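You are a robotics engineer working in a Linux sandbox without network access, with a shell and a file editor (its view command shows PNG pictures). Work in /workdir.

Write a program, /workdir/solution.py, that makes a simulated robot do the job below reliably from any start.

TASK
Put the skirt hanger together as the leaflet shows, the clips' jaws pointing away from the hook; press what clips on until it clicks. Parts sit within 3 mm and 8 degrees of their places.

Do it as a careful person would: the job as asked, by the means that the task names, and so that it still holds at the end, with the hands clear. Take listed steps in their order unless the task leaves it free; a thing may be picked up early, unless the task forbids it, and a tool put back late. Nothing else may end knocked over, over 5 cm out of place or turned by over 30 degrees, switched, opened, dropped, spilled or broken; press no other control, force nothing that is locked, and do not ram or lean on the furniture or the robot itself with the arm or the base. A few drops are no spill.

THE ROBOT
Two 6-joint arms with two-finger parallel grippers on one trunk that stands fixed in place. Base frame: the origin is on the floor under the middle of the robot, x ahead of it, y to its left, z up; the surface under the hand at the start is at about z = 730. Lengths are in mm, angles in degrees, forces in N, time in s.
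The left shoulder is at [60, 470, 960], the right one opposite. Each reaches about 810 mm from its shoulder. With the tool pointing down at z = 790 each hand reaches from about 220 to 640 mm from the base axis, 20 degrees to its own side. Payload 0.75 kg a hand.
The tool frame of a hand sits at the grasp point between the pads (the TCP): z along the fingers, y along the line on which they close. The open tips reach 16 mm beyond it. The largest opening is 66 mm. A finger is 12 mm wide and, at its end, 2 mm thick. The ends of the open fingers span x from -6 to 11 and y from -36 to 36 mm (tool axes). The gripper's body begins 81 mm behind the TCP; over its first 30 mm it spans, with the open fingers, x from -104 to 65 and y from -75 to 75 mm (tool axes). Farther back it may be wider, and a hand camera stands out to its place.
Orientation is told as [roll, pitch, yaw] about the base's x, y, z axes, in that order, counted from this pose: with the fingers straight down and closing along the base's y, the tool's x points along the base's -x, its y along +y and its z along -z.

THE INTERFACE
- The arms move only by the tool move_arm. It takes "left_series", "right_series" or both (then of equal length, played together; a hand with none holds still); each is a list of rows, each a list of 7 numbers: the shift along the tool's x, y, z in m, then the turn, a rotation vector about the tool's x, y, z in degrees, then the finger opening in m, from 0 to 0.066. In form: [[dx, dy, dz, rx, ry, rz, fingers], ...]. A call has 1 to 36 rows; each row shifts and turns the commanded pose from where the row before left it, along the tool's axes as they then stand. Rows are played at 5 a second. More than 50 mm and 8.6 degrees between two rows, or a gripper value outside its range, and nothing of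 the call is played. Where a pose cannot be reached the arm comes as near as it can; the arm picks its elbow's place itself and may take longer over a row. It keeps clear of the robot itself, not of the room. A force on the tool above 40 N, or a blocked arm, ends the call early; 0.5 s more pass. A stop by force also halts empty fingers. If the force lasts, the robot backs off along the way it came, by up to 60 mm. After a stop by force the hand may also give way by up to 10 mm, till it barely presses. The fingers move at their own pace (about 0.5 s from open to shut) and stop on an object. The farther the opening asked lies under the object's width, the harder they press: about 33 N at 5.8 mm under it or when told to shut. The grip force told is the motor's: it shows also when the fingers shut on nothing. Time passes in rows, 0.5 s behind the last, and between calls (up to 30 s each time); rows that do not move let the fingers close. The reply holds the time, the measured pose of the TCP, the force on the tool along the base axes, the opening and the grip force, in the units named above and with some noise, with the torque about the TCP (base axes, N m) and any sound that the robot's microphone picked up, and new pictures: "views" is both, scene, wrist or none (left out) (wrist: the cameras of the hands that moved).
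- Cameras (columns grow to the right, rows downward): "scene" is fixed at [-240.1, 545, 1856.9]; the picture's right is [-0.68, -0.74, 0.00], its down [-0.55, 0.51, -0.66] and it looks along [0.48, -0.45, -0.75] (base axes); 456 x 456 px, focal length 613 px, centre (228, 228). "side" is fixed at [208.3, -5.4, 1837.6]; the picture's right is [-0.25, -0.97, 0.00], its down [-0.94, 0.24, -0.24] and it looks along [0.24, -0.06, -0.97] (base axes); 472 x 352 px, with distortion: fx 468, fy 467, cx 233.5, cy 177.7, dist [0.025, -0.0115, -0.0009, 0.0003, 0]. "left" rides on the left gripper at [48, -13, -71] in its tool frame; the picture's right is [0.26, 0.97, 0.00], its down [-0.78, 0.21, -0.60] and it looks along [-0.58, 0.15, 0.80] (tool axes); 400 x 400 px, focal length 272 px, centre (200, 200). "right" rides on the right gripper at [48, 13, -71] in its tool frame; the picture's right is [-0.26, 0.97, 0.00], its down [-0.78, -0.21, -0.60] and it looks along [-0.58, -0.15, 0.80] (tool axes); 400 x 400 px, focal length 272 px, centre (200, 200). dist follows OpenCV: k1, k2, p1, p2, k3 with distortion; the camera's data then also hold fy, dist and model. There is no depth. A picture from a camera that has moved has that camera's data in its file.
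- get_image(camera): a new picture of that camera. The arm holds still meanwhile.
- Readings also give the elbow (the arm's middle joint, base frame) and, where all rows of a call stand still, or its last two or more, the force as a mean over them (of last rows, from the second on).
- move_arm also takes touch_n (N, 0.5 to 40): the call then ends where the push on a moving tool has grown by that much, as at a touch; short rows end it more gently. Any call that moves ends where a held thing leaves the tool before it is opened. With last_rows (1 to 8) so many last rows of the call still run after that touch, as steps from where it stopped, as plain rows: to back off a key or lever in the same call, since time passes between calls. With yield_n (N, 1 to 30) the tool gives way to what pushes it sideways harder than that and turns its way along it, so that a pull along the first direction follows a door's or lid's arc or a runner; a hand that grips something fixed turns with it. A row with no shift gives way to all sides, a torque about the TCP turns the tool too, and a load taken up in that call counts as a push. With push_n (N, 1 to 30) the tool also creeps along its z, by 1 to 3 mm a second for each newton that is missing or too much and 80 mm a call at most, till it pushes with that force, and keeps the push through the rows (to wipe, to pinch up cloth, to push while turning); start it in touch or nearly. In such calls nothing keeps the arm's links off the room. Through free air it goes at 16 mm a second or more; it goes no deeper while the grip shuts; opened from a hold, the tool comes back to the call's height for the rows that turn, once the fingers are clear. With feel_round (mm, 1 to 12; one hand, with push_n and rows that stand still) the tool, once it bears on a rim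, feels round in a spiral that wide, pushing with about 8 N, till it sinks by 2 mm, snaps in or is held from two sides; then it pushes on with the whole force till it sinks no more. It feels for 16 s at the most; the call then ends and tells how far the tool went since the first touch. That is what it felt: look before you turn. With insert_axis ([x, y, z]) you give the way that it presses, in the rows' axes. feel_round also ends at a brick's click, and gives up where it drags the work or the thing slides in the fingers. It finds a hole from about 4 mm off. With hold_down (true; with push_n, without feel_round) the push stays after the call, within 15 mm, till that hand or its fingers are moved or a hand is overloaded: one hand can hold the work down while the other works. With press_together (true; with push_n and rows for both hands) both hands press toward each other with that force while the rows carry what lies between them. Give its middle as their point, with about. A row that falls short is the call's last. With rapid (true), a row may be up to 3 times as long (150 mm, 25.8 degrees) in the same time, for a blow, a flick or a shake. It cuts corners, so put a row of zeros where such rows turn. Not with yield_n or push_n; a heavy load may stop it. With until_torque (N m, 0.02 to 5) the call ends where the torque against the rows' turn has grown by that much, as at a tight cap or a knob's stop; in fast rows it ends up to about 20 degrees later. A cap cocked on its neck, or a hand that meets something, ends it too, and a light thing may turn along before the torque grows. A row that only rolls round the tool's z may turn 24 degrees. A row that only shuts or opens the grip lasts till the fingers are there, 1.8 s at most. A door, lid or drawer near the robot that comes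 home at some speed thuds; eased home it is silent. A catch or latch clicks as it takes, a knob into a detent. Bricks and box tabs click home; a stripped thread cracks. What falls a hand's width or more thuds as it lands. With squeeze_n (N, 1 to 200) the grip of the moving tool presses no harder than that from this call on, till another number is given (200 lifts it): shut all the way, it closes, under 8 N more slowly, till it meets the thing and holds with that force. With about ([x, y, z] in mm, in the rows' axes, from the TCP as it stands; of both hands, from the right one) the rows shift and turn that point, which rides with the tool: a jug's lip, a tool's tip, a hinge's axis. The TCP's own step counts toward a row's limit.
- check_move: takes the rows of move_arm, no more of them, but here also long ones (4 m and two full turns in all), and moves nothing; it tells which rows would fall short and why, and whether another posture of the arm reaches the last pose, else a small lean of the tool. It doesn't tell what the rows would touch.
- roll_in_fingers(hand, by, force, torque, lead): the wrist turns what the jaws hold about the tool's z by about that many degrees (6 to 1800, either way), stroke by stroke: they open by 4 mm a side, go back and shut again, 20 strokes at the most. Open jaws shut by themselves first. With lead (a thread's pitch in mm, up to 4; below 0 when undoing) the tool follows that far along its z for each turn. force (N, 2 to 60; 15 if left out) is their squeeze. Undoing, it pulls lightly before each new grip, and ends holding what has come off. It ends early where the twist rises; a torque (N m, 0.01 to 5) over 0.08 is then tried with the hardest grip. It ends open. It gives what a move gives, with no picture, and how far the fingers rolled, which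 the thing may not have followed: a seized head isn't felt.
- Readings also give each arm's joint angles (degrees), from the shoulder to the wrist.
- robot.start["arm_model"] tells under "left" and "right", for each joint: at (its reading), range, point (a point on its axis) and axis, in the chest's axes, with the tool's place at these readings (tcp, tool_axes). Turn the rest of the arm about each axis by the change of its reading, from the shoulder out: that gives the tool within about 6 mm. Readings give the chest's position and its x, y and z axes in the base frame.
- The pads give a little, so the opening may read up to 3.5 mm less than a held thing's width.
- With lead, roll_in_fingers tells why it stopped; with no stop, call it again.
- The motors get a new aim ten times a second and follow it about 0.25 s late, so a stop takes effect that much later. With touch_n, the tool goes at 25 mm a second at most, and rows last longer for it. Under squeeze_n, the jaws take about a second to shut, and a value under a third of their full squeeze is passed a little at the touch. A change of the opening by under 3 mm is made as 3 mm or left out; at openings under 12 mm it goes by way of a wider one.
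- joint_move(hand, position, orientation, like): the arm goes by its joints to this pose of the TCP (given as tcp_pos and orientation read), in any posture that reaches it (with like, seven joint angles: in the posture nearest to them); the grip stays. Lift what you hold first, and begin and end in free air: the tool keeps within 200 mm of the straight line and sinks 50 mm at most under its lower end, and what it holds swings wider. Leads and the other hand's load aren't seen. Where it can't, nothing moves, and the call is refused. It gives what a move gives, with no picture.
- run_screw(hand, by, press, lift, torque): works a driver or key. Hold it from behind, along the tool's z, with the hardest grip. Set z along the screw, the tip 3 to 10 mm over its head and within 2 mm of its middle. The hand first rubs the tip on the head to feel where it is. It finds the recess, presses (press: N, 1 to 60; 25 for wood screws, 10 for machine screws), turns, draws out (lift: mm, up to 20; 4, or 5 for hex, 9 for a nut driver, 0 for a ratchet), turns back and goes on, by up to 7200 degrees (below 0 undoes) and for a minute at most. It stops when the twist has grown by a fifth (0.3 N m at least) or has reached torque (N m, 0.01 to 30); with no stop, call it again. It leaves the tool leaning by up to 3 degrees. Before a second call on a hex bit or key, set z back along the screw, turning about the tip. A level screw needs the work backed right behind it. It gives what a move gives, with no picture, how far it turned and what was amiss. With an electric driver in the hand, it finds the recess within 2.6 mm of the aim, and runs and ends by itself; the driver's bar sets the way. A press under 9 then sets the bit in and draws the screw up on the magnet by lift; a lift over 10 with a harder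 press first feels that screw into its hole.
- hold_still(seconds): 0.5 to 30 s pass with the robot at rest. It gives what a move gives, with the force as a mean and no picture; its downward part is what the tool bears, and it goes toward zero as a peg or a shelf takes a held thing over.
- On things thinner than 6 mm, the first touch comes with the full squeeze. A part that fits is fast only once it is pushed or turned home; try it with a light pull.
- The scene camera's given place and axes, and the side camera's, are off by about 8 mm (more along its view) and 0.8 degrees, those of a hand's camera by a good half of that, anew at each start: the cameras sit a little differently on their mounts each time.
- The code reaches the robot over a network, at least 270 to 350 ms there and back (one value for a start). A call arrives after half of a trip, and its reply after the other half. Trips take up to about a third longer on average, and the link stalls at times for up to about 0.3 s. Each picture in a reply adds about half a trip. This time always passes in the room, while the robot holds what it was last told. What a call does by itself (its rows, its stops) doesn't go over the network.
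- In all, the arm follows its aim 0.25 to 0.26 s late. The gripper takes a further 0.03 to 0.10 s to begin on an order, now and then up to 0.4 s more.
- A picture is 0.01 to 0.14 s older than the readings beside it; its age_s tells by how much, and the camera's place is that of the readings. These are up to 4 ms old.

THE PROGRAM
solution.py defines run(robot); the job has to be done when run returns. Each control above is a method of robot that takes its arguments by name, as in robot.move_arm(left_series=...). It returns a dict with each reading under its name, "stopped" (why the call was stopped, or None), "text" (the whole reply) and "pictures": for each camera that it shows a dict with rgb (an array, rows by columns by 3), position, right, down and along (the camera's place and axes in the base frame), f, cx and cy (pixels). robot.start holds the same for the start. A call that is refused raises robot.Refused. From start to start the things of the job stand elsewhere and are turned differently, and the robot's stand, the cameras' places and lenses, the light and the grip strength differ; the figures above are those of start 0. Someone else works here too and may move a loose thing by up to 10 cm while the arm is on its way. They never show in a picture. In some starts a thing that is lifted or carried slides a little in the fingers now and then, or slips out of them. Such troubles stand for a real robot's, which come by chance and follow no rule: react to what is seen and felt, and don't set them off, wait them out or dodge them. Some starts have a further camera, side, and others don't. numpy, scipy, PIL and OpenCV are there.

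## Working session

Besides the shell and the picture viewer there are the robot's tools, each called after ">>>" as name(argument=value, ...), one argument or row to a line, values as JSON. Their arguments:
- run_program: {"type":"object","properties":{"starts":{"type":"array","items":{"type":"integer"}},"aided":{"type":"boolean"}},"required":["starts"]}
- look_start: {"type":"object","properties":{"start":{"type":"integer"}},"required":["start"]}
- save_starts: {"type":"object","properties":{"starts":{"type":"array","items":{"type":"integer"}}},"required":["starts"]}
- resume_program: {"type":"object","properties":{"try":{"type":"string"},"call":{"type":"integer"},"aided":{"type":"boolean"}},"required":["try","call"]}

Start 0 reads:
time: 0.0
left_tcp_pos: [352.4, 8.9, 960.3]
left_orientation: [1.2, 0.7, -0.2]
left_ft_force: [1.4, -1.7, -0.3]
left_moment: [-0.02, 0.0, -0.03]
left_grip_width: 65.9
left_grasp_force: 0.0
left_joint angles: [57.6, 44.3, 0.0, 40.7, 0.0, 96.5, 57.3]
left_elbow: [194.9, 256.9, 1133.0]
right_tcp_pos: [355.7, -310.5, 1042.6]
right_orientation: [-0.6, 0.9, 0.2]
right_ft_force: [0.2, 0.1, -0.5]
right_moment: [0.01, 0.0, 0.03]
right_grip_width: 65.9
right_grasp_force: 0.1
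right_joint angles: [28.4, -3.6, 0.0, 97.6, -0.1, 87.2, 28.2]
right_elbow: [96.1, -451.0, 1262.9]
chest position: [-0.2, -0.0, 960.0]
chest axes: [[1.0, 0.0, 0.0], [0.0, 1.0, 0.0], [0.0, 0.0, 1.0]]
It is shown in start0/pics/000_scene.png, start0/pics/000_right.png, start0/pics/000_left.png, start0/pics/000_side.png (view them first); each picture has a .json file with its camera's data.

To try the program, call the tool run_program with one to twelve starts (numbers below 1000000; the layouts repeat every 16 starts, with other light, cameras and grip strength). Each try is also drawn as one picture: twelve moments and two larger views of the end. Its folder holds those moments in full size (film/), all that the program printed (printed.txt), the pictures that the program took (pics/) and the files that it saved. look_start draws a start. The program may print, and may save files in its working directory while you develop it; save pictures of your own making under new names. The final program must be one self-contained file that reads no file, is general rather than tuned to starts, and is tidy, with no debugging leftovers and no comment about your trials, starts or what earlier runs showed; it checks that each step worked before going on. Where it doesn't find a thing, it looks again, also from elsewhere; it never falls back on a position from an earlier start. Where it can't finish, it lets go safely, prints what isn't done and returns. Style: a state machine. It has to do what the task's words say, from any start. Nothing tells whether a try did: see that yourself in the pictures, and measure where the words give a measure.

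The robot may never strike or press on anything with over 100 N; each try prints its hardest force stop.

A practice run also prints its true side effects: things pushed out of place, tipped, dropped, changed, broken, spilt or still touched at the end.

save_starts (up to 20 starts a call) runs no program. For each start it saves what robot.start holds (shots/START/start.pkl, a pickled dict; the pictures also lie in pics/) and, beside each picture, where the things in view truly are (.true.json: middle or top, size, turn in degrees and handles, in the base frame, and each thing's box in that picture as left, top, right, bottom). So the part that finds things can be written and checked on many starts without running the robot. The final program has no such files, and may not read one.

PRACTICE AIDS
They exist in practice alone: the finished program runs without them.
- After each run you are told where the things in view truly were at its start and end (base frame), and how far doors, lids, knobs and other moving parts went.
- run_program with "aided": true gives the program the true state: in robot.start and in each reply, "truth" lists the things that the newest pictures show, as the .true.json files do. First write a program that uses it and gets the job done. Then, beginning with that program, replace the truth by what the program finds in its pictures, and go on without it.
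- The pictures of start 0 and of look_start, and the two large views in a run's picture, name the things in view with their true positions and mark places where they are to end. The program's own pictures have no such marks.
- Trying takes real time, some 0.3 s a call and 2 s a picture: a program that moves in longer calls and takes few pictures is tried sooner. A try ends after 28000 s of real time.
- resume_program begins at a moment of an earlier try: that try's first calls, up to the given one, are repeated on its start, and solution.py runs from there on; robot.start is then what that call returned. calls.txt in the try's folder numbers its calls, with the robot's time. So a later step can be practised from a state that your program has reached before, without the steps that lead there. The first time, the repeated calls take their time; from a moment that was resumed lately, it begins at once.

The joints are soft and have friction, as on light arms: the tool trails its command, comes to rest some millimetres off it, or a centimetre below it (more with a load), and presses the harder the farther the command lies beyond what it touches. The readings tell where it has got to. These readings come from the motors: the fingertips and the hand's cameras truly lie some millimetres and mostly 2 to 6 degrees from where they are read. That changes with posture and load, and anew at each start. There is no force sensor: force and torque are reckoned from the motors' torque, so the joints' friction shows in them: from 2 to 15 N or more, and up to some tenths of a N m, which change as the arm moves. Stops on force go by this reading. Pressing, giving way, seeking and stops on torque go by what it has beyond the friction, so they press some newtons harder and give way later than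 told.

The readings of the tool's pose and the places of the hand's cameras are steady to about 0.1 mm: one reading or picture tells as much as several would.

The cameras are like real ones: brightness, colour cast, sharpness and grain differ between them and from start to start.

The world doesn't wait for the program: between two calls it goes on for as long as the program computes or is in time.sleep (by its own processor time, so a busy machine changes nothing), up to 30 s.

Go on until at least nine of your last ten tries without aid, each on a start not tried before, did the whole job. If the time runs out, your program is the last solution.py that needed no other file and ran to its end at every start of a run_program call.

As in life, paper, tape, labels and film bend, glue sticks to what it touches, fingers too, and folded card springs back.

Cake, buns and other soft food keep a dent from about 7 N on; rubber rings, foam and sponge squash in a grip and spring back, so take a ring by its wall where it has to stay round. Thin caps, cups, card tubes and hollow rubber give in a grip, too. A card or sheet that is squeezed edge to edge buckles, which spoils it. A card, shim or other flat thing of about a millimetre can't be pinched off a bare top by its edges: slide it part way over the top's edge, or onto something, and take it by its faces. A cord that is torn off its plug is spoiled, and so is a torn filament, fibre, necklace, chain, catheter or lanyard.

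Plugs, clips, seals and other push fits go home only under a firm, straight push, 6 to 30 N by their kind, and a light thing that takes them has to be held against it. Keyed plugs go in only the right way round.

```bash
cd /workdir; ls -laR . | head -50; cat start0/pics/*.json; nproc; free -g; python3 -V; pip list 2>/dev/null
```

```text
.:
total 16
drwxr-xr-x  4 agent agent 4096 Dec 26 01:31 .
drwxr-xr-x 22 root  root  4096 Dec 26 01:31 ..
drwxr-xr-x  2 agent agent 4096 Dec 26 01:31 pics
drwxr-xr-x  3 agent agent 4096 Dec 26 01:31 start0

./pics:
total 8
drwxr-xr-x 2 agent agent 4096 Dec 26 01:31 .
drwxr-xr-x 4 agent agent 4096 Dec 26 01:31 ..

./start0:
total 12
drwxr-xr-x 3 agent agent 4096 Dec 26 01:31 .
drwxr-xr-x 4 agent agent 4096 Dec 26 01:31 ..
drwxr-xr-x 2 agent agent 4096 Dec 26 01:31 pics

./start0/pics:
total 1068
drwxr-xr-x 2 agent agent   4096 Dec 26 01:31 .
drwxr-xr-x 3 agent agent   4096 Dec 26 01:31 ..
-rw-r--r-- 1 agent agent    194 Jan  1  1970 000_left.json
-rw-r--r-- 1 agent agent 211205 Jan  1  1970 000_left.png
-rw-r--r-- 1 agent agent    197 Jan  1  1970 000_right.json
-rw-r--r-- 1 agent agent 236912 Jan  1  1970 000_right.png
-rw-r--r-- 1 agent agent    198 Jan  1  1970 000_scene.json
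-rw-r--r-- 1 agent agent 343377 Jan  1  1970 000_scene.png
-rw-r--r-- 1 agent agent    269 Jan  1  1970 000_side.json
-rw-r--r-- 1 agent agent 272320 Jan  1  1970 000_side.png
{"position": [304.9, -4.8, 1030.7], "right": [-0.2509, 0.9677, 0.0222], "down": [0.7841, 0.1898, 0.5909], "along": [0.5676, 0.1657, -0.8065], "f": 272.0, "cx": 200.0, "cy": 200.0, "age_s": 0.03}{"position": [308.8, -297.3, 1114.1], "right": [0.254, 0.9671, -0.0153], "down": [0.7854, -0.197, 0.5869], "along": [0.5645, -0.1611, -0.8095], "f": 272.0, "cx": 200.0, "cy": 200.0, "age_s": 0.038}{"position": [-240.1, 545.0, 1856.9], "right": [-0.6768, -0.7362, 0.0], "down": [-0.5545, 0.5097, -0.6578], "along": [0.4843, -0.4452, -0.7532], "f": 613.0, "cx": 228.0, "cy": 228.0, "age_s": 0.032}{"position": [208.3, -5.4, 1837.6], "right": [-0.25, -0.9682, 0.0], "down": [-0.939, 0.2425, -0.2437], "along": [0.236, -0.0609, -0.9698], "f": 468.0, "cx": 233.5, "cy": 177.7, "fy": 467.0, "dist": [0.025, -0.0115, -0.0009, 0.0003, 0], "model": "radial", "age_s": 0.04}2
               total        used        free      shared  buff/cache   available
Mem:               3           0           3           0           0           3
Swap:              0           0           0
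Python 3.13.15
```

View /workdir/start0/pics/000_scene.png

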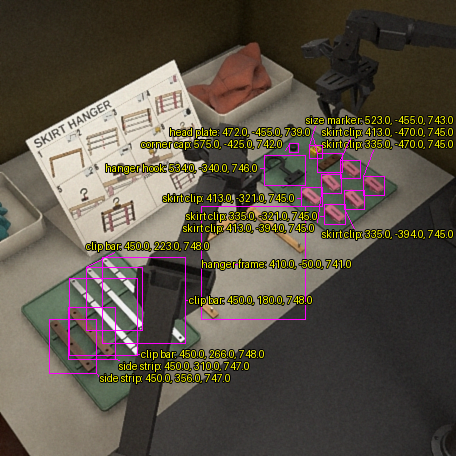

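View /workdir/start0/pics/000_side.png

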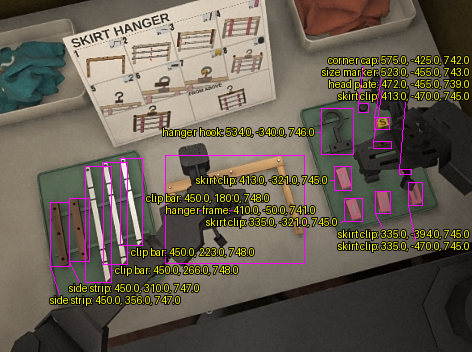

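View /workdir/start0/pics/000_left.png

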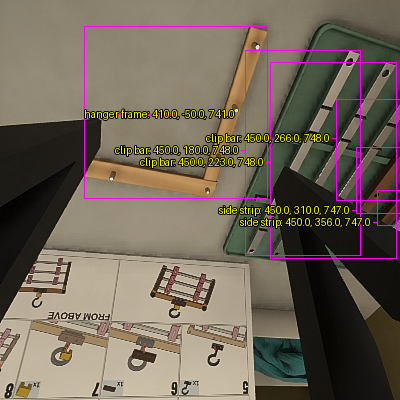

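View /workdir/start0/pics/000_right.png

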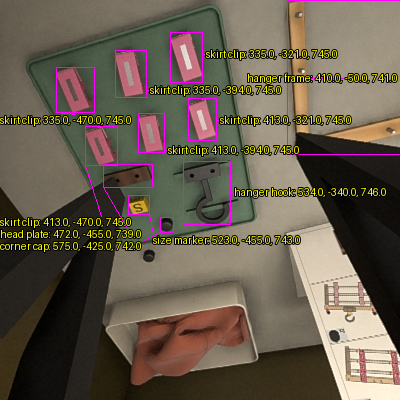

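>>> save_starts(
  starts=[0,1,2,3,4,5,6,7,8,9,10,11,12,13,14,15],
)

```text
shots/0: start.pkl, pics/000_scene.true.json, pics/000_right.true.json, pics/000_left.true.json, pics/000_side.true.json
shots/1: start.pkl, pics/000_scene.true.json, pics/000_right.true.json, pics/000_left.true.json, pics/000_side.true.json
shots/2: start.pkl, pics/000_scene.true.json, pics/000_right.true.json, pics/000_left.true.json, pics/000_side.true.json
shots/3: start.pkl, pics/000_scene.true.json, pics/000_right.true.json, pics/000_left.true.json, pics/000_side.true.json
shots/4: start.pkl, pics/000_scene.true.json, pics/000_right.true.json, pics/000_left.true.json, pics/000_side.true.json
shots/5: start.pkl, pics/000_scene.true.json, pics/000_right.true.json, pics/000_left.true.json, pics/000_side.true.json
shots/6: start.pkl, pics/000_scene.true.json, pics/000_right.true.json, pics/000_left.true.json, pics/000_side.true.json
shots/7: start.pkl, pics/000_scene.true.json, pics/000_right.true.json, pics/000_left.true.json, pics/000_side.true.json
shots/8: start.pkl, pics/000_scene.true.json, pics/000_right.true.json, pics/000_left.true.json, pics/000_side.true.json
shots/9: start.pkl, pics/000_scene.true.json, pics/000_right.true.json, pics/000_left.true.json, pics/000_side.true.json
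shots/10: start.pkl, pics/000_scene.true.json, pics/000_right.true.json, pics/000_left.true.json, pics/000_side.true.json
shots/11: start.pkl, pics/000_scene.true.json, pics/000_right.true.json, pics/000_left.true.json, pics/000_side.true.json
shots/12: start.pkl, pics/000_scene.true.json, pics/000_right.true.json, pics/000_left.true.json, pics/000_side.true.json
shots/13: start.pkl, pics/000_scene.true.json, pics/000_right.true.json, pics/000_left.true.json, pics/000_side.true.json
shots/14: start.pkl, pics/000_scene.true.json, pics/000_right.true.json, pics/000_left.true.json, pics/000_side.true.json
shots/15: start.pkl, pics/000_scene.true.json, pics/000_right.true.json, pics/000_left.true.json, pics/000_side.true.json
```

```bash
cd /workdir; ls -R shots | head -40; cat shots/0/pics/*scene.true.json; python3 -c "
import numpy, scipy, PIL, cv2; print(numpy.__version__, scipy.__version__, PIL.__version__, cv2.__version__)"; python3 -c "import matplotlib; print(matplotlib.__version__)"; which gcc g++
```

```text
shots:
0
1
10
11
12
13
14
15
2
3
4
5
6
7
8
9

shots/0:
pics
start.pkl

shots/0/pics:
000_left.json
000_left.png
000_left.true.json
000_right.json
000_right.png
000_right.true.json
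000_scene.json
000_scene.png
000_scene.true.json
000_side.json
000_side.png
000_side.true.json

shots/1:
pics
start.pkl

{"time_s": 0.0, "things": [{"name": "hanger frame", "centre": [410.0, -50.0, 741.0], "size": [292.0, 197.0, 22.0], "yaw": -90.0, "tilt": 0, "foot_top_z": [730.0, 751.0], "box": [201, 206, 305, 319]}, {"name": "clip bar", "centre": [450.0, 180.0, 748.0], "size": [288.0, 12.0, 10.0], "yaw": 0.0, "tilt": 0, "foot_top_z": [743.0, 753.0], "box": [102, 257, 185, 343]}, {"name": "clip bar", "centre": [450.0, 223.0, 748.0], "size": [288.0, 12.0, 10.0], "yaw": 0.0, "tilt": 0, "foot_top_z": [743.0, 753.0], "box": [86, 267, 142, 330]}, {"name": "clip bar", "centre": [450.0, 266.0, 748.0], "size": [288.0, 12.0, 10.0], "yaw": 0.0, "tilt": 0, "foot_top_z": [743.0, 753.0], "box": [69, 278, 137, 355]}, {"name": "side strip", "centre": [450.0, 310.0, 747.0], "size": [18.0, 148.0, 9.0], "yaw": -90.0, "tilt": 0, "foot_top_z": [743.0, 752.0], "box": [68, 307, 115, 359]}, {"name": "side strip", "centre": [450.0, 356.0, 747.0], "size": [18.0, 148.0, 9.0], "yaw": -90.0, "tilt": 0, "foot_top_z": [743.0, 752.0], "box": [49, 319, 96, 373]}, {"name": "skirt clip", "centre": [335.0, -321.0, 745.0], "size": [24.0, 48.0, 20.0], "yaw": -86.0, "tilt": 0, "foot_top_z": [735.0, 755.0], "box": [324, 204, 345, 224]}, {"name": "skirt clip", "centre": [335.0, -394.0, 745.0], "size": [24.0, 48.0, 20.0], "yaw": -95.0, "tilt": 0, "foot_top_z": [735.0, 755.0], "box": [344, 190, 364, 209]}, {"name": "skirt clip", "centre": [335.0, -470.0, 745.0], "size": [24.0, 48.0, 20.0], "yaw": -88.0, "tilt": 0, "foot_top_z": [735.0, 755.0], "box": [363, 176, 384, 195]}, {"name": "skirt clip", "centre": [413.0, -321.0, 745.0], "size": [24.0, 48.0, 20.0], "yaw": -86.0, "tilt": 0, "foot_top_z": [735.0, 755.0],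 "box": [301, 187, 322, 206]}, {"name": "skirt clip", "centre": [413.0, -394.0, 745.0], "size": [24.0, 48.0, 20.0], "yaw": -95.0, "tilt": 0, "foot_top_z": [735.0, 755.0], "box": [321, 174, 341, 193]}, {"name": "skirt clip", "centre": [413.0, -470.0, 745.0], "size": [24.0, 48.0, 20.0], "yaw": -88.0, "tilt": 0, "foot_top_z": [735.0, 755.0], "box": [340, 160, 360, 178]}, {"name": "hanger hook", "centre": [534.0, -340.0, 746.0], "size": [56.0, 111.0, 8.0], "yaw": -90.0, "tilt": 0, "foot_top_z": [742.0, 750.0], "box": [264, 155, 305, 185]}, {"name": "head plate", "centre": [472.0, -455.0, 739.0], "size": [72.0, 24.0, 9.0], "yaw": -90.0, "tilt": 0, "foot_top_z": [735.0, 744.0], "box": [317, 153, 342, 172]}, {"name": "size marker", "centre": [523.0, -455.0, 743.0], "size": [26.0, 22.0, 17.0], "yaw": -90.0, "tilt": 0, "foot_top_z": [735.0, 752.0], "box": [309, 145, 322, 158]}, {"name": "corner cap", "centre": [575.0, -425.0, 742.0], "size": [22.0, 22.0, 14.0], "yaw": 0.0, "tilt": 0, "foot_top_z": [735.0, 749.0], "box": [289, 143, 298, 152]}]}2.3.5 1.16.1 12.3.0 4.12.0Traceback (most recent call last):
  File "<string>", line 1, in <module>
    import matplotlib; print(matplotlib.__version__)
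    ^^^^^^^^^^^^^^^^^
ModuleNotFoundError: No module named 'matplotlib'
which: no gcc in (/usr/local/sbin:/usr/local/bin:/usr/sbin:/usr/bin:/sbin:/bin)
which: no g++ in (/usr/local/sbin:/usr/local/bin:/usr/sbin:/usr/bin:/sbin:/bin)
```

```bash
cd /workdir; mkdir -p tools v; cat > tools/mont.py <<'E'
import sys, cv2, numpy as np
def mont(files, out, cols=4, scale=1.0, label=True):
    ims=[]
    for f in files:
        im=cv2.imread(f) if isinstance(f,str) else f
        if im is None: continue
        im=cv2.resize(im,None,fx=scale,fy=scale,interpolation=cv2.INTER_CUBIC if scale>1 else cv2.INTER_AREA)
        if label and isinstance(f,str): cv2.putText(im,'/'.join(f.split('/')[-3::2]),(3,12),0,0.4,(0,255,255),1)
        ims.append(im)
    h=max(i.shape[0] for i in ims); w=max(i.shape[1] for i in ims)
    rows=(len(ims)+cols-1)//cols
    M=np.zeros((rows*h,cols*w,3),np.uint8)
    for k,i in enumerate(ims):
        M[k//cols*h:k//cols*h+i.shape[0],k%cols*w:k%cols*w+i.shape[1]]=i
    cv2.imwrite(out,M)
if __name__=='__main__':
    mont(sys.argv[4:],sys.argv[1],int(sys.argv[2]),float(sys.argv[3]))
E
python3 tools/mont.py v/a.png 4 0.9 $(for i in $(seq 0 15); do echo shots/$i/pics/000_scene.png; done)
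python3 - <<'E'
import json,glob,pickle
for s in range(16):
    th={}
    for f in glob.glob(f'/workdir/shots/{s}/pics/*.true.json'):
        for t in json.load(open(f))['things']:
            th[(t['name'],tuple(t['centre']))]=t
    print('start',s, len(glob.glob(f'/workdir/shots/{s}/pics/*.true.json')))
    print('  ','; '.join(f"{k[0].split()[-1]} {[int(x) for x in k[1]]} {t['yaw']:.0f}"+(f" {t['size']}" if s<3 or k[0]=='hanger frame' else '') for k,t in sorted(th.items())))
d=pickle.load(open('/workdir/shots/0/start.pkl','rb'))
for k,v in d.items():
    if k!='pictures': print(k,v)
E
```

```text
start 0 4
   bar [450, 180, 748] 0 [288.0, 12.0, 10.0]; bar [450, 223, 748] 0 [288.0, 12.0, 10.0]; bar [450, 266, 748] 0 [288.0, 12.0, 10.0]; cap [575, -425, 742] 0 [22.0, 22.0, 14.0]; frame [410, -50, 741] -90 [292.0, 197.0, 22.0]; hook [534, -340, 746] -90 [56.0, 111.0, 8.0]; plate [472, -455, 739] -90 [72.0, 24.0, 9.0]; strip [450, 310, 747] -90 [18.0, 148.0, 9.0]; strip [450, 356, 747] -90 [18.0, 148.0, 9.0]; marker [523, -455, 743] -90 [26.0, 22.0, 17.0]; clip [335, -470, 745] -88 [24.0, 48.0, 20.0]; clip [335, -394, 745] -95 [24.0, 48.0, 20.0]; clip [335, -321, 745] -86 [24.0, 48.0, 20.0]; clip [413, -470, 745] -88 [24.0, 48.0, 20.0]; clip [413, -394, 745] -95 [24.0, 48.0, 20.0]; clip [413, -321, 745] -86 [24.0, 48.0, 20.0]
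start 1 4
   bar [450, 180, 748] 0 [288.0, 12.0, 10.0]; bar [450, 223, 748] 0 [288.0, 12.0, 10.0]; bar [450, 266, 748] 0 [288.0, 12.0, 10.0]; cap [580, -419, 742] 4 [22.0, 22.0, 14.0]; frame [434, -60, 741] -20 [292.0, 197.0, 22.0]; hook [534, -336, 746] -86 [56.0, 111.0, 8.0]; plate [480, -455, 739] -86 [72.0, 24.0, 9.0]; strip [450, 310, 747] -90 [18.0, 148.0, 9.0]; strip [450, 356, 747] -90 [18.0, 148.0, 9.0]; marker [531, -452, 743] -86 [26.0, 22.0, 17.0]; clip [334, -331, 745] -82 [24.0, 48.0, 20.0]; clip [339, -404, 745] -91 [24.0, 48.0, 20.0]; clip [344, -480, 745] -84 [24.0, 48.0, 20.0]; clip [405, -414, 745] -96 [24.0, 48.0, 20.0]; clip [412, -325, 745] -82 [24.0, 48.0, 20.0]; clip [422, -475, 745] -84 [24.0, 48.0, 20.0]
start 2 4
   bar [450, 180, 748] 0 [288.0, 12.0, 10.0]; bar [450, 223, 748] 0 [288.0, 12.0, 10.0]; bar [450, 266, 748] 0 [288.0, 12.0, 10.0]; cap [563, -462, 742] -109 [22.0, 22.0, 14.0]; frame [418, -64, 741] -132 [292.0, 197.0, 22.0]; hook [534, -340, 746] -90 [56.0, 111.0, 8.0]; plate [472, -455, 739] -90 [72.0, 24.0, 9.0]; strip [450, 310, 747] -90 [18.0, 148.0, 9.0]; strip [450, 356, 747] -90 [18.0, 148.0, 9.0]; marker [523, -455, 743] -90 [26.0, 22.0, 17.0]; clip [335, -470, 745] -88 [24.0, 48.0, 20.0]; clip [335, -394, 745] -95 [24.0, 48.0, 20.0]; clip [335, -321, 745] -86 [24.0, 48.0, 20.0]; clip [408, -394, 745] -27 [24.0, 48.0, 20.0]; clip [413, -470, 745] -88 [24.0, 48.0, 20.0]; clip [413, -321, 745] -86 [24.0, 48.0, 20.0]
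start 3 4
   bar [450, 180, 748] 0; bar [450, 223, 748] 0; bar [450, 266, 748] 0; cap [575, -425, 742] 0; frame [399, -101, 741] -87 [292.0, 197.0, 22.0]; hook [534, -340, 746] -90; plate [472, -455, 739] -90; strip [450, 310, 747] -90; strip [450, 356, 747] -90; marker [523, -455, 743] -90; clip [335, -470, 745] -88; clip [335, -394, 745] -95; clip [335, -321, 745] -86; clip [413, -470, 745] -88; clip [413, -394, 745] -95; clip [413, -321, 745] -86
start 4 4
   bar [433, 180, 748] -2; bar [434, 223, 748] -2; bar [436, 266, 748] -2; cap [568, -429, 742] 26; frame [500, -30, 741] 92 [292.0, 197.0, 22.0]; hook [535, -350, 746] -85; plate [483, -471, 739] -85; strip [437, 310, 747] -92; strip [438, 356, 747] -92; marker [534, -466, 743] -85; clip [334, -349, 745] -81; clip [341, -422, 745] -90; clip [348, -498, 745] -83; clip [412, -342, 745] -81; clip [415, -440, 745] -54; clip [426, -491, 745] -83
start 5 4
   bar [450, 180, 748] 0; bar [450, 223, 748] 0; bar [450, 266, 748] 0; cap [570, -428, 742] 0; frame [443, -58, 741] -34 [292.0, 197.0, 22.0]; hook [530, -343, 746] -90; plate [466, -457, 739] -90; strip [450, 310, 747] -90; strip [450, 356, 747] -90; marker [517, -458, 743] -90; clip [329, -472, 745] -88; clip [330, -395, 745] -95; clip [331, -322, 745] -86; clip [407, -472, 745] -88; clip [408, -396, 745] -95; clip [409, -322, 745] -86
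start 6 4
   bar [400, 130, 748] 0; bar [400, 173, 748] 0; bar [400, 216, 748] 0; cap [525, -475, 742] 0; frame [353, -116, 741] -81 [292.0, 197.0, 22.0]; hook [484, -390, 746] -90; plate [422, -505, 739] -90; strip [400, 260, 747] -90; strip [400, 306, 747] -90; marker [473, -505, 743] -90; clip [285, -520, 745] -88; clip [285, -444, 745] -95; clip [285, -371, 745] -86; clip [363, -520, 745] -88; clip [363, -444, 745] -95; clip [365, -385, 745] 135
start 7 4
   bar [450, 180, 748] 0; bar [450, 223, 748] 0; bar [450, 266, 748] 0; cap [637, -506, 737] 12; frame [511, -78, 741] 97 [292.0, 197.0, 22.0]; hook [534, -340, 746] -90; plate [472, -455, 739] -90; strip [450, 310, 747] -90; strip [450, 356, 747] -90; marker [523, -455, 743] -90; clip [335, -470, 745] -88; clip [335, -394, 745] -95; clip [335, -321, 745] -86; clip [411, -412, 745] -83; clip [411, -322, 745] 108; clip [413, -470, 745] -88
start 8 4
   bar [400, 80, 748] 0; bar [400, 123, 748] 0; bar [400, 166, 748] 0; cap [525, -525, 742] 0; frame [399, -151, 741] 169 [292.0, 197.0, 22.0]; hook [484, -440, 746] -90; plate [422, -555, 739] -90; strip [400, 210, 747] -90; strip [400, 256, 747] -90; marker [473, -555, 743] -90; clip [285, -570, 745] -88; clip [285, -494, 745] -95; clip [285, -421, 745] -86; clip [359, -435, 745] 12; clip [363, -570, 745] -88; clip [363, -494, 745] -95
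start 9 4
   bar [450, 180, 748] 0; bar [450, 223, 748] 0; bar [450, 266, 748] 0; cap [595, -415, 742] 112; frame [408, -63, 741] -98 [292.0, 197.0, 22.0]; hook [534, -340, 746] -90; plate [472, -455, 739] -90; strip [450, 310, 747] -90; strip [450, 356, 747] -90; marker [523, -455, 743] -90; clip [335, -470, 745] -88; clip [335, -394, 745] -95; clip [335, -321, 745] -86; clip [413, -470, 745] -88; clip [413, -394, 745] -95; clip [413, -321, 745] -86
start 10 4
   bar [400, 180, 748] 0; bar [400, 223, 748] 0; bar [400, 266, 748] 0; cap [523, -430, 742] 0; frame [390, -46, 741] -40 [292.0, 197.0, 22.0]; hook [483, -345, 746] -90; plate [420, -459, 739] -90; strip [400, 310, 747] -90; strip [400, 356, 747] -90; marker [471, -460, 743] -90; clip [283, -474, 745] -88; clip [283, -397, 745] -95; clip [284, -324, 745] -86; clip [361, -474, 745] -88; clip [361, -398, 745] -95; clip [362, -325, 745] -86
start 11 4
   bar [450, 180, 748] 0; bar [450, 223, 748] 0; bar [450, 266, 748] 0; cap [575, -425, 742] 0; frame [437, -6, 741] -174 [292.0, 197.0, 22.0]; hook [534, -340, 746] -90; plate [472, -455, 739] -90; strip [450, 310, 747] -90; strip [450, 356, 747] -90; marker [523, -455, 743] -90; clip [335, -470, 745] -88; clip [335, -394, 745] -95; clip [335, -321, 745] -86; clip [413, -470, 745] -88; clip [413, -321, 745] -86; clip [430, -377, 745] 118
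start 12 4
   bar [450, 180, 748] 0; bar [450, 223, 748] 0; bar [450, 266, 748] 0; cap [550, -412, 742] 99; frame [435, -35, 741] -147 [292.0, 197.0, 22.0]; hook [534, -340, 746] -90; plate [472, -455, 739] -90; strip [450, 310, 747] -90; strip [450, 356, 747] -90; marker [523, -455, 743] -90; clip [335, -470, 745] -88; clip [335, -394, 745] -95; clip [335, -321, 745] -86; clip [413, -470, 745] -88; clip [414, -301, 745] -109; clip [438, -383, 745] 66
start 13 4
   bar [450, 180, 748] 0; bar [450, 223, 748] 0; bar [450, 266, 748] 0; cap [590, -427, 742] -13; frame [457, -85, 741] -13 [292.0, 197.0, 22.0]; hook [539, -346, 746] -93; plate [471, -458, 739] -93; strip [450, 310, 747] -90; strip [450, 356, 747] -90; marker [522, -461, 743] -93; clip [333, -467, 745] -91; clip [337, -391, 745] -98; clip [340, -318, 745] -89; clip [405, -336, 745] -144; clip [411, -471, 745] -91; clip [415, -395, 745] -98
start 14 4
   bar [450, 130, 748] 0; bar [450, 173, 748] 0; bar [450, 216, 748] 0; cap [579, -511, 742] -86; frame [412, -111, 741] -98 [292.0, 197.0, 22.0]; hook [534, -390, 746] -90; plate [472, -505, 739] -90; strip [450, 260, 747] -90; strip [450, 306, 747] -90; marker [523, -505, 743] -90; clip [335, -520, 745] -88; clip [335, -444, 745] -95; clip [335, -371, 745] -86; clip [413, -520, 745] -88; clip [413, -444, 745] -95; clip [413, -371, 745] -86
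start 15 4
   bar [450, 180, 748] 0; bar [450, 223, 748] 0; bar [450, 266, 748] 0; cap [575, -425, 742] 0; frame [411, -73, 741] -91 [292.0, 197.0, 22.0]; hook [534, -340, 746] -90; plate [472, -455, 739] -90; strip [450, 310, 747] -90; strip [450, 356, 747] -90; marker [523, -455, 743] -90; clip [335, -470, 745] -88; clip [335, -394, 745] -95; clip [335, -321, 745] -86; clip [413, -470, 745] -88; clip [413, -394, 745] -95; clip [413, -321, 745] -86
stopped None
text time: 0.0
left_tcp_pos: [352.4, 8.9, 960.3]
left_orientation: [1.2, 0.7, -0.2]
left_ft_force: [1.4, -1.7, -0.3]
left_moment: [-0.02, 0.0, -0.03]
left_grip_width: 65.9
left_grasp_force: 0.0
left_joint angles: [57.6, 44.3, 0.0, 40.7, 0.0, 96.5, 57.3]
left_elbow: [194.9, 256.9, 1133.0]
right_tcp_pos: [355.7, -310.5, 1042.6]
right_orientation: [-0.6, 0.9, 0.2]
right_ft_force: [0.2, 0.1, -0.5]
right_moment: [0.01, 0.0, 0.03]
right_grip_width: 65.9
right_grasp_force: 0.1
right_joint angles: [28.4, -3.6, 0.0, 97.6, -0.1, 87.2, 28.2]
right_elbow: [96.1, -451.0, 1262.9]
chest position: [-0.2, -0.0, 960.0]
chest axes: [[1.0, 0.0, 0.0], [0.0, 1.0, 0.0], [0.0, 0.0, 1.0]]
time 0.0
left_tcp_pos [352.4, 8.9, 960.3]
left_orientation [1.2, 0.7, -0.2]
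left_ft_force [1.4, -1.7, -0.3]
left_moment [-0.02, 0.0, -0.03]
left_grip_width 65.9
left_grasp_force 0.0
left_joint angles [57.6, 44.3, 0.0, 40.7, 0.0, 96.5, 57.3]
left_elbow [194.9, 256.9, 1133.0]
right_tcp_pos [355.7, -310.5, 1042.6]
right_orientation [-0.6, 0.9, 0.2]
right_ft_force [0.2, 0.1, -0.5]
right_moment [0.01, 0.0, 0.03]
right_grip_width 65.9
right_grasp_force 0.1
right_joint angles [28.4, -3.6, 0.0, 97.6, -0.1, 87.2, 28.2]
right_elbow [96.1, -451.0, 1262.9]
chest position [-0.2, -0.0, 960.0]
chest axes [[1.0, 0.0, 0.0], [0.0, 1.0, 0.0], [0.0, 0.0, 1.0]]
arm_model {'left': {'at': [57.6, 44.25, 0.0, 40.68, 0.05, 96.47, 57.33], 'range': [[-175.0, 175.0], [-104.0, 70.0], [0.0, 0.0], [2.0, 178.0], [-175.0, 175.0], [-105.0, 126.0], [-175.0, 175.0]], 'point': [[60.0, 470.0, -48.1], [60.0, 470.0, 0.0], [60.0, 470.0, 0.0], [195.0, 257.2, 173.3], [301.8, 89.0, 191.0], [355.2, 4.9, 199.8], [353.7, 7.0, 95.1]], 'axis': [[0.0, 0.0, -1.0], [0.8443, 0.5358, 0.0], [0.0, 0.0, 0.0], [0.8443, 0.5358, 0.0], [-0.5337, 0.841, -0.0884], [0.8444, 0.5358, -0.0008], [0.0137, -0.0202, 0.9997]], 'slides': [False, False, False, False, False, False, False], 'tcp': [352.5, 9.0, 0.2], 'tool_axes': [[-0.9999, 0.0038, 0.013], [0.0041, 0.9998, 0.0201], [-0.0129, 0.0202, -0.9997]]}, 'right': {'at': [28.4, -3.58, 0.0, 97.58, -0.1, 87.16, 28.19], 'range': [[-175.0, 175.0], [-104.0, 70.0], [0.0, 0.0], [2.0, 178.0], [-175.0, 175.0], [-105.0, 126.0], [-175.0, 175.0]], 'point': [[60.0, -470.0, -48.0], [60.0, -470.0, 0.0], [60.0, -470.0, 0.0], [95.8, -450.6, 303.1], [271.3, -355.7, 289.2], [359.1, -308.3, 282.2], [357.3, -309.5, 177.5]], 'axis': [[0.0, 0.0, 1.0], [-0.4756, 0.8797, 0.0], [0.0, 0.0, 0.0], [-0.4756, 0.8797, 0.0], [0.8775, 0.4744, -0.0699], [-0.4757, 0.8796, -0.0017], [-0.0171, -0.0112,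 -0.9998]], 'slides': [False, False, False, False, False, False, False], 'tcp': [355.7, -310.5, 82.5], 'tool_axes': [[-0.9999, -0.0029, 0.0163], [-0.0031, 0.9999, -0.0111], [-0.0163, -0.0112, -0.9998]]}}
```

View /workdir/v/a.png

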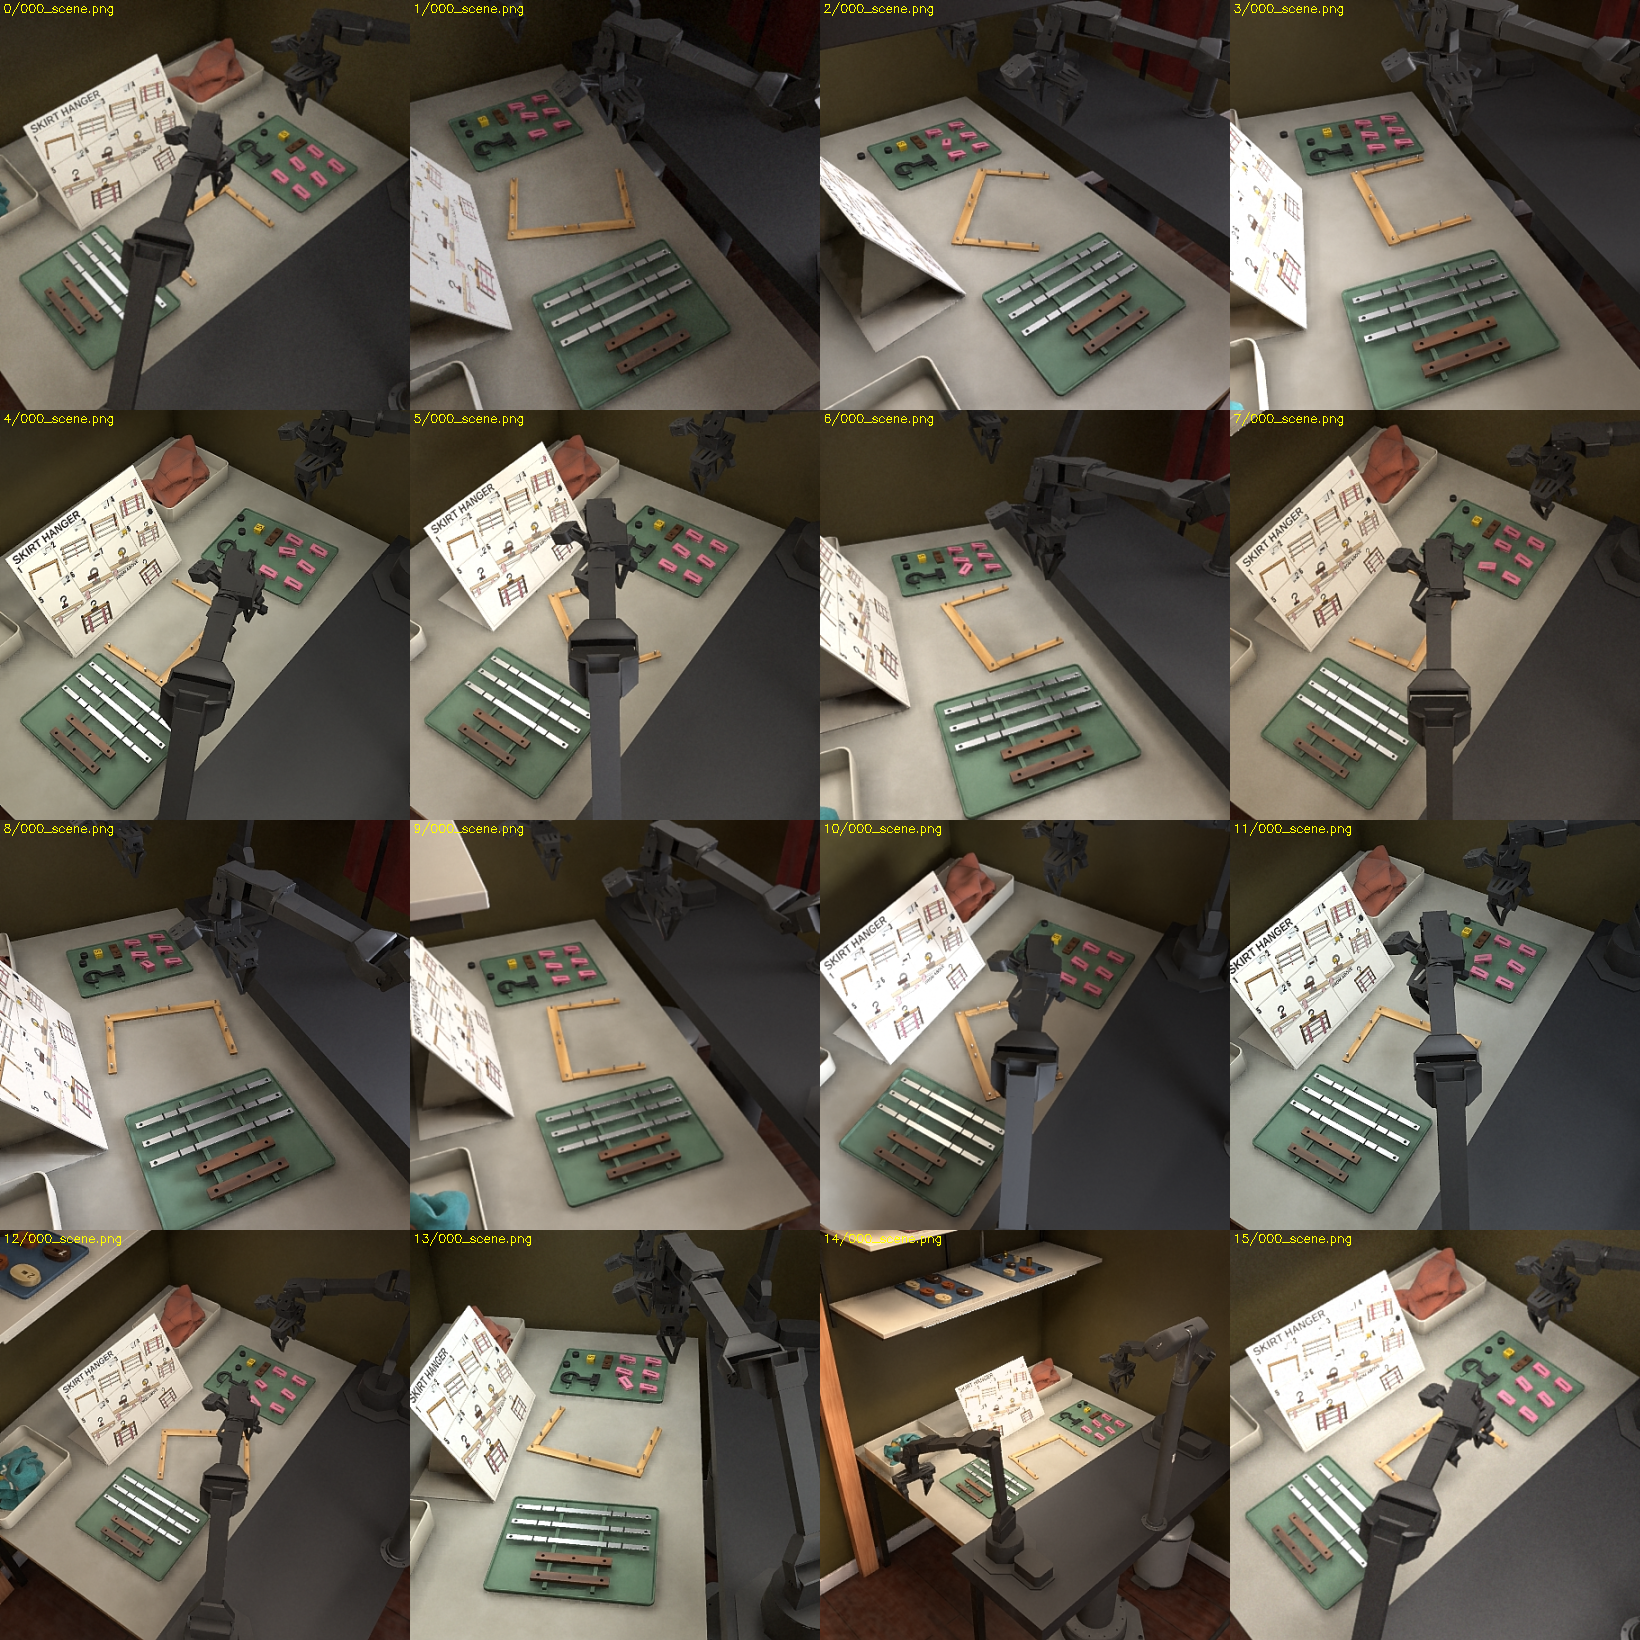

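>>> look_start(
  start=3,
)

```text
time: 0.0
left_tcp_pos: [351.9, 28.0, 986.2]
left_orientation: [1.2, 0.7, -0.2]
left_ft_force: [-1.3, -0.1, 0.0]
left_moment: [-0.04, 0.0, -0.02]
left_grip_width: 66.1
left_grasp_force: 0.2
left_joint angles: [56.6, 39.3, 0.0, 44.7, 0.0, 97.4, 56.3]
left_elbow: [189.8, 273.0, 1154.0]
right_tcp_pos: [314.4, -276.0, 1062.1]
right_orientation: [-0.6, 0.7, 0.1]
right_ft_force: [1.1, 0.4, 0.4]
right_moment: [-0.01, -0.04, -0.02]
right_grip_width: 66.1
right_grasp_force: 0.1
right_joint angles: [37.3, -6.9, 0.0, 97.5, 0.0, 90.3, 37.2]
right_elbow: [77.9, -456.0, 1265.1]
chest position: [-0.2, -0.1, 960.0]
chest axes: [[1.0, 0.0, 0.0], [0.0, 1.0, 0.0], [0.0, 0.0, 1.0]]
pictures: runs/002_start3/pics/000_scene.png, runs/002_start3/pics/000_right.png, runs/002_start3/pics/000_left.png, runs/002_start3/pics/000_side.png
```

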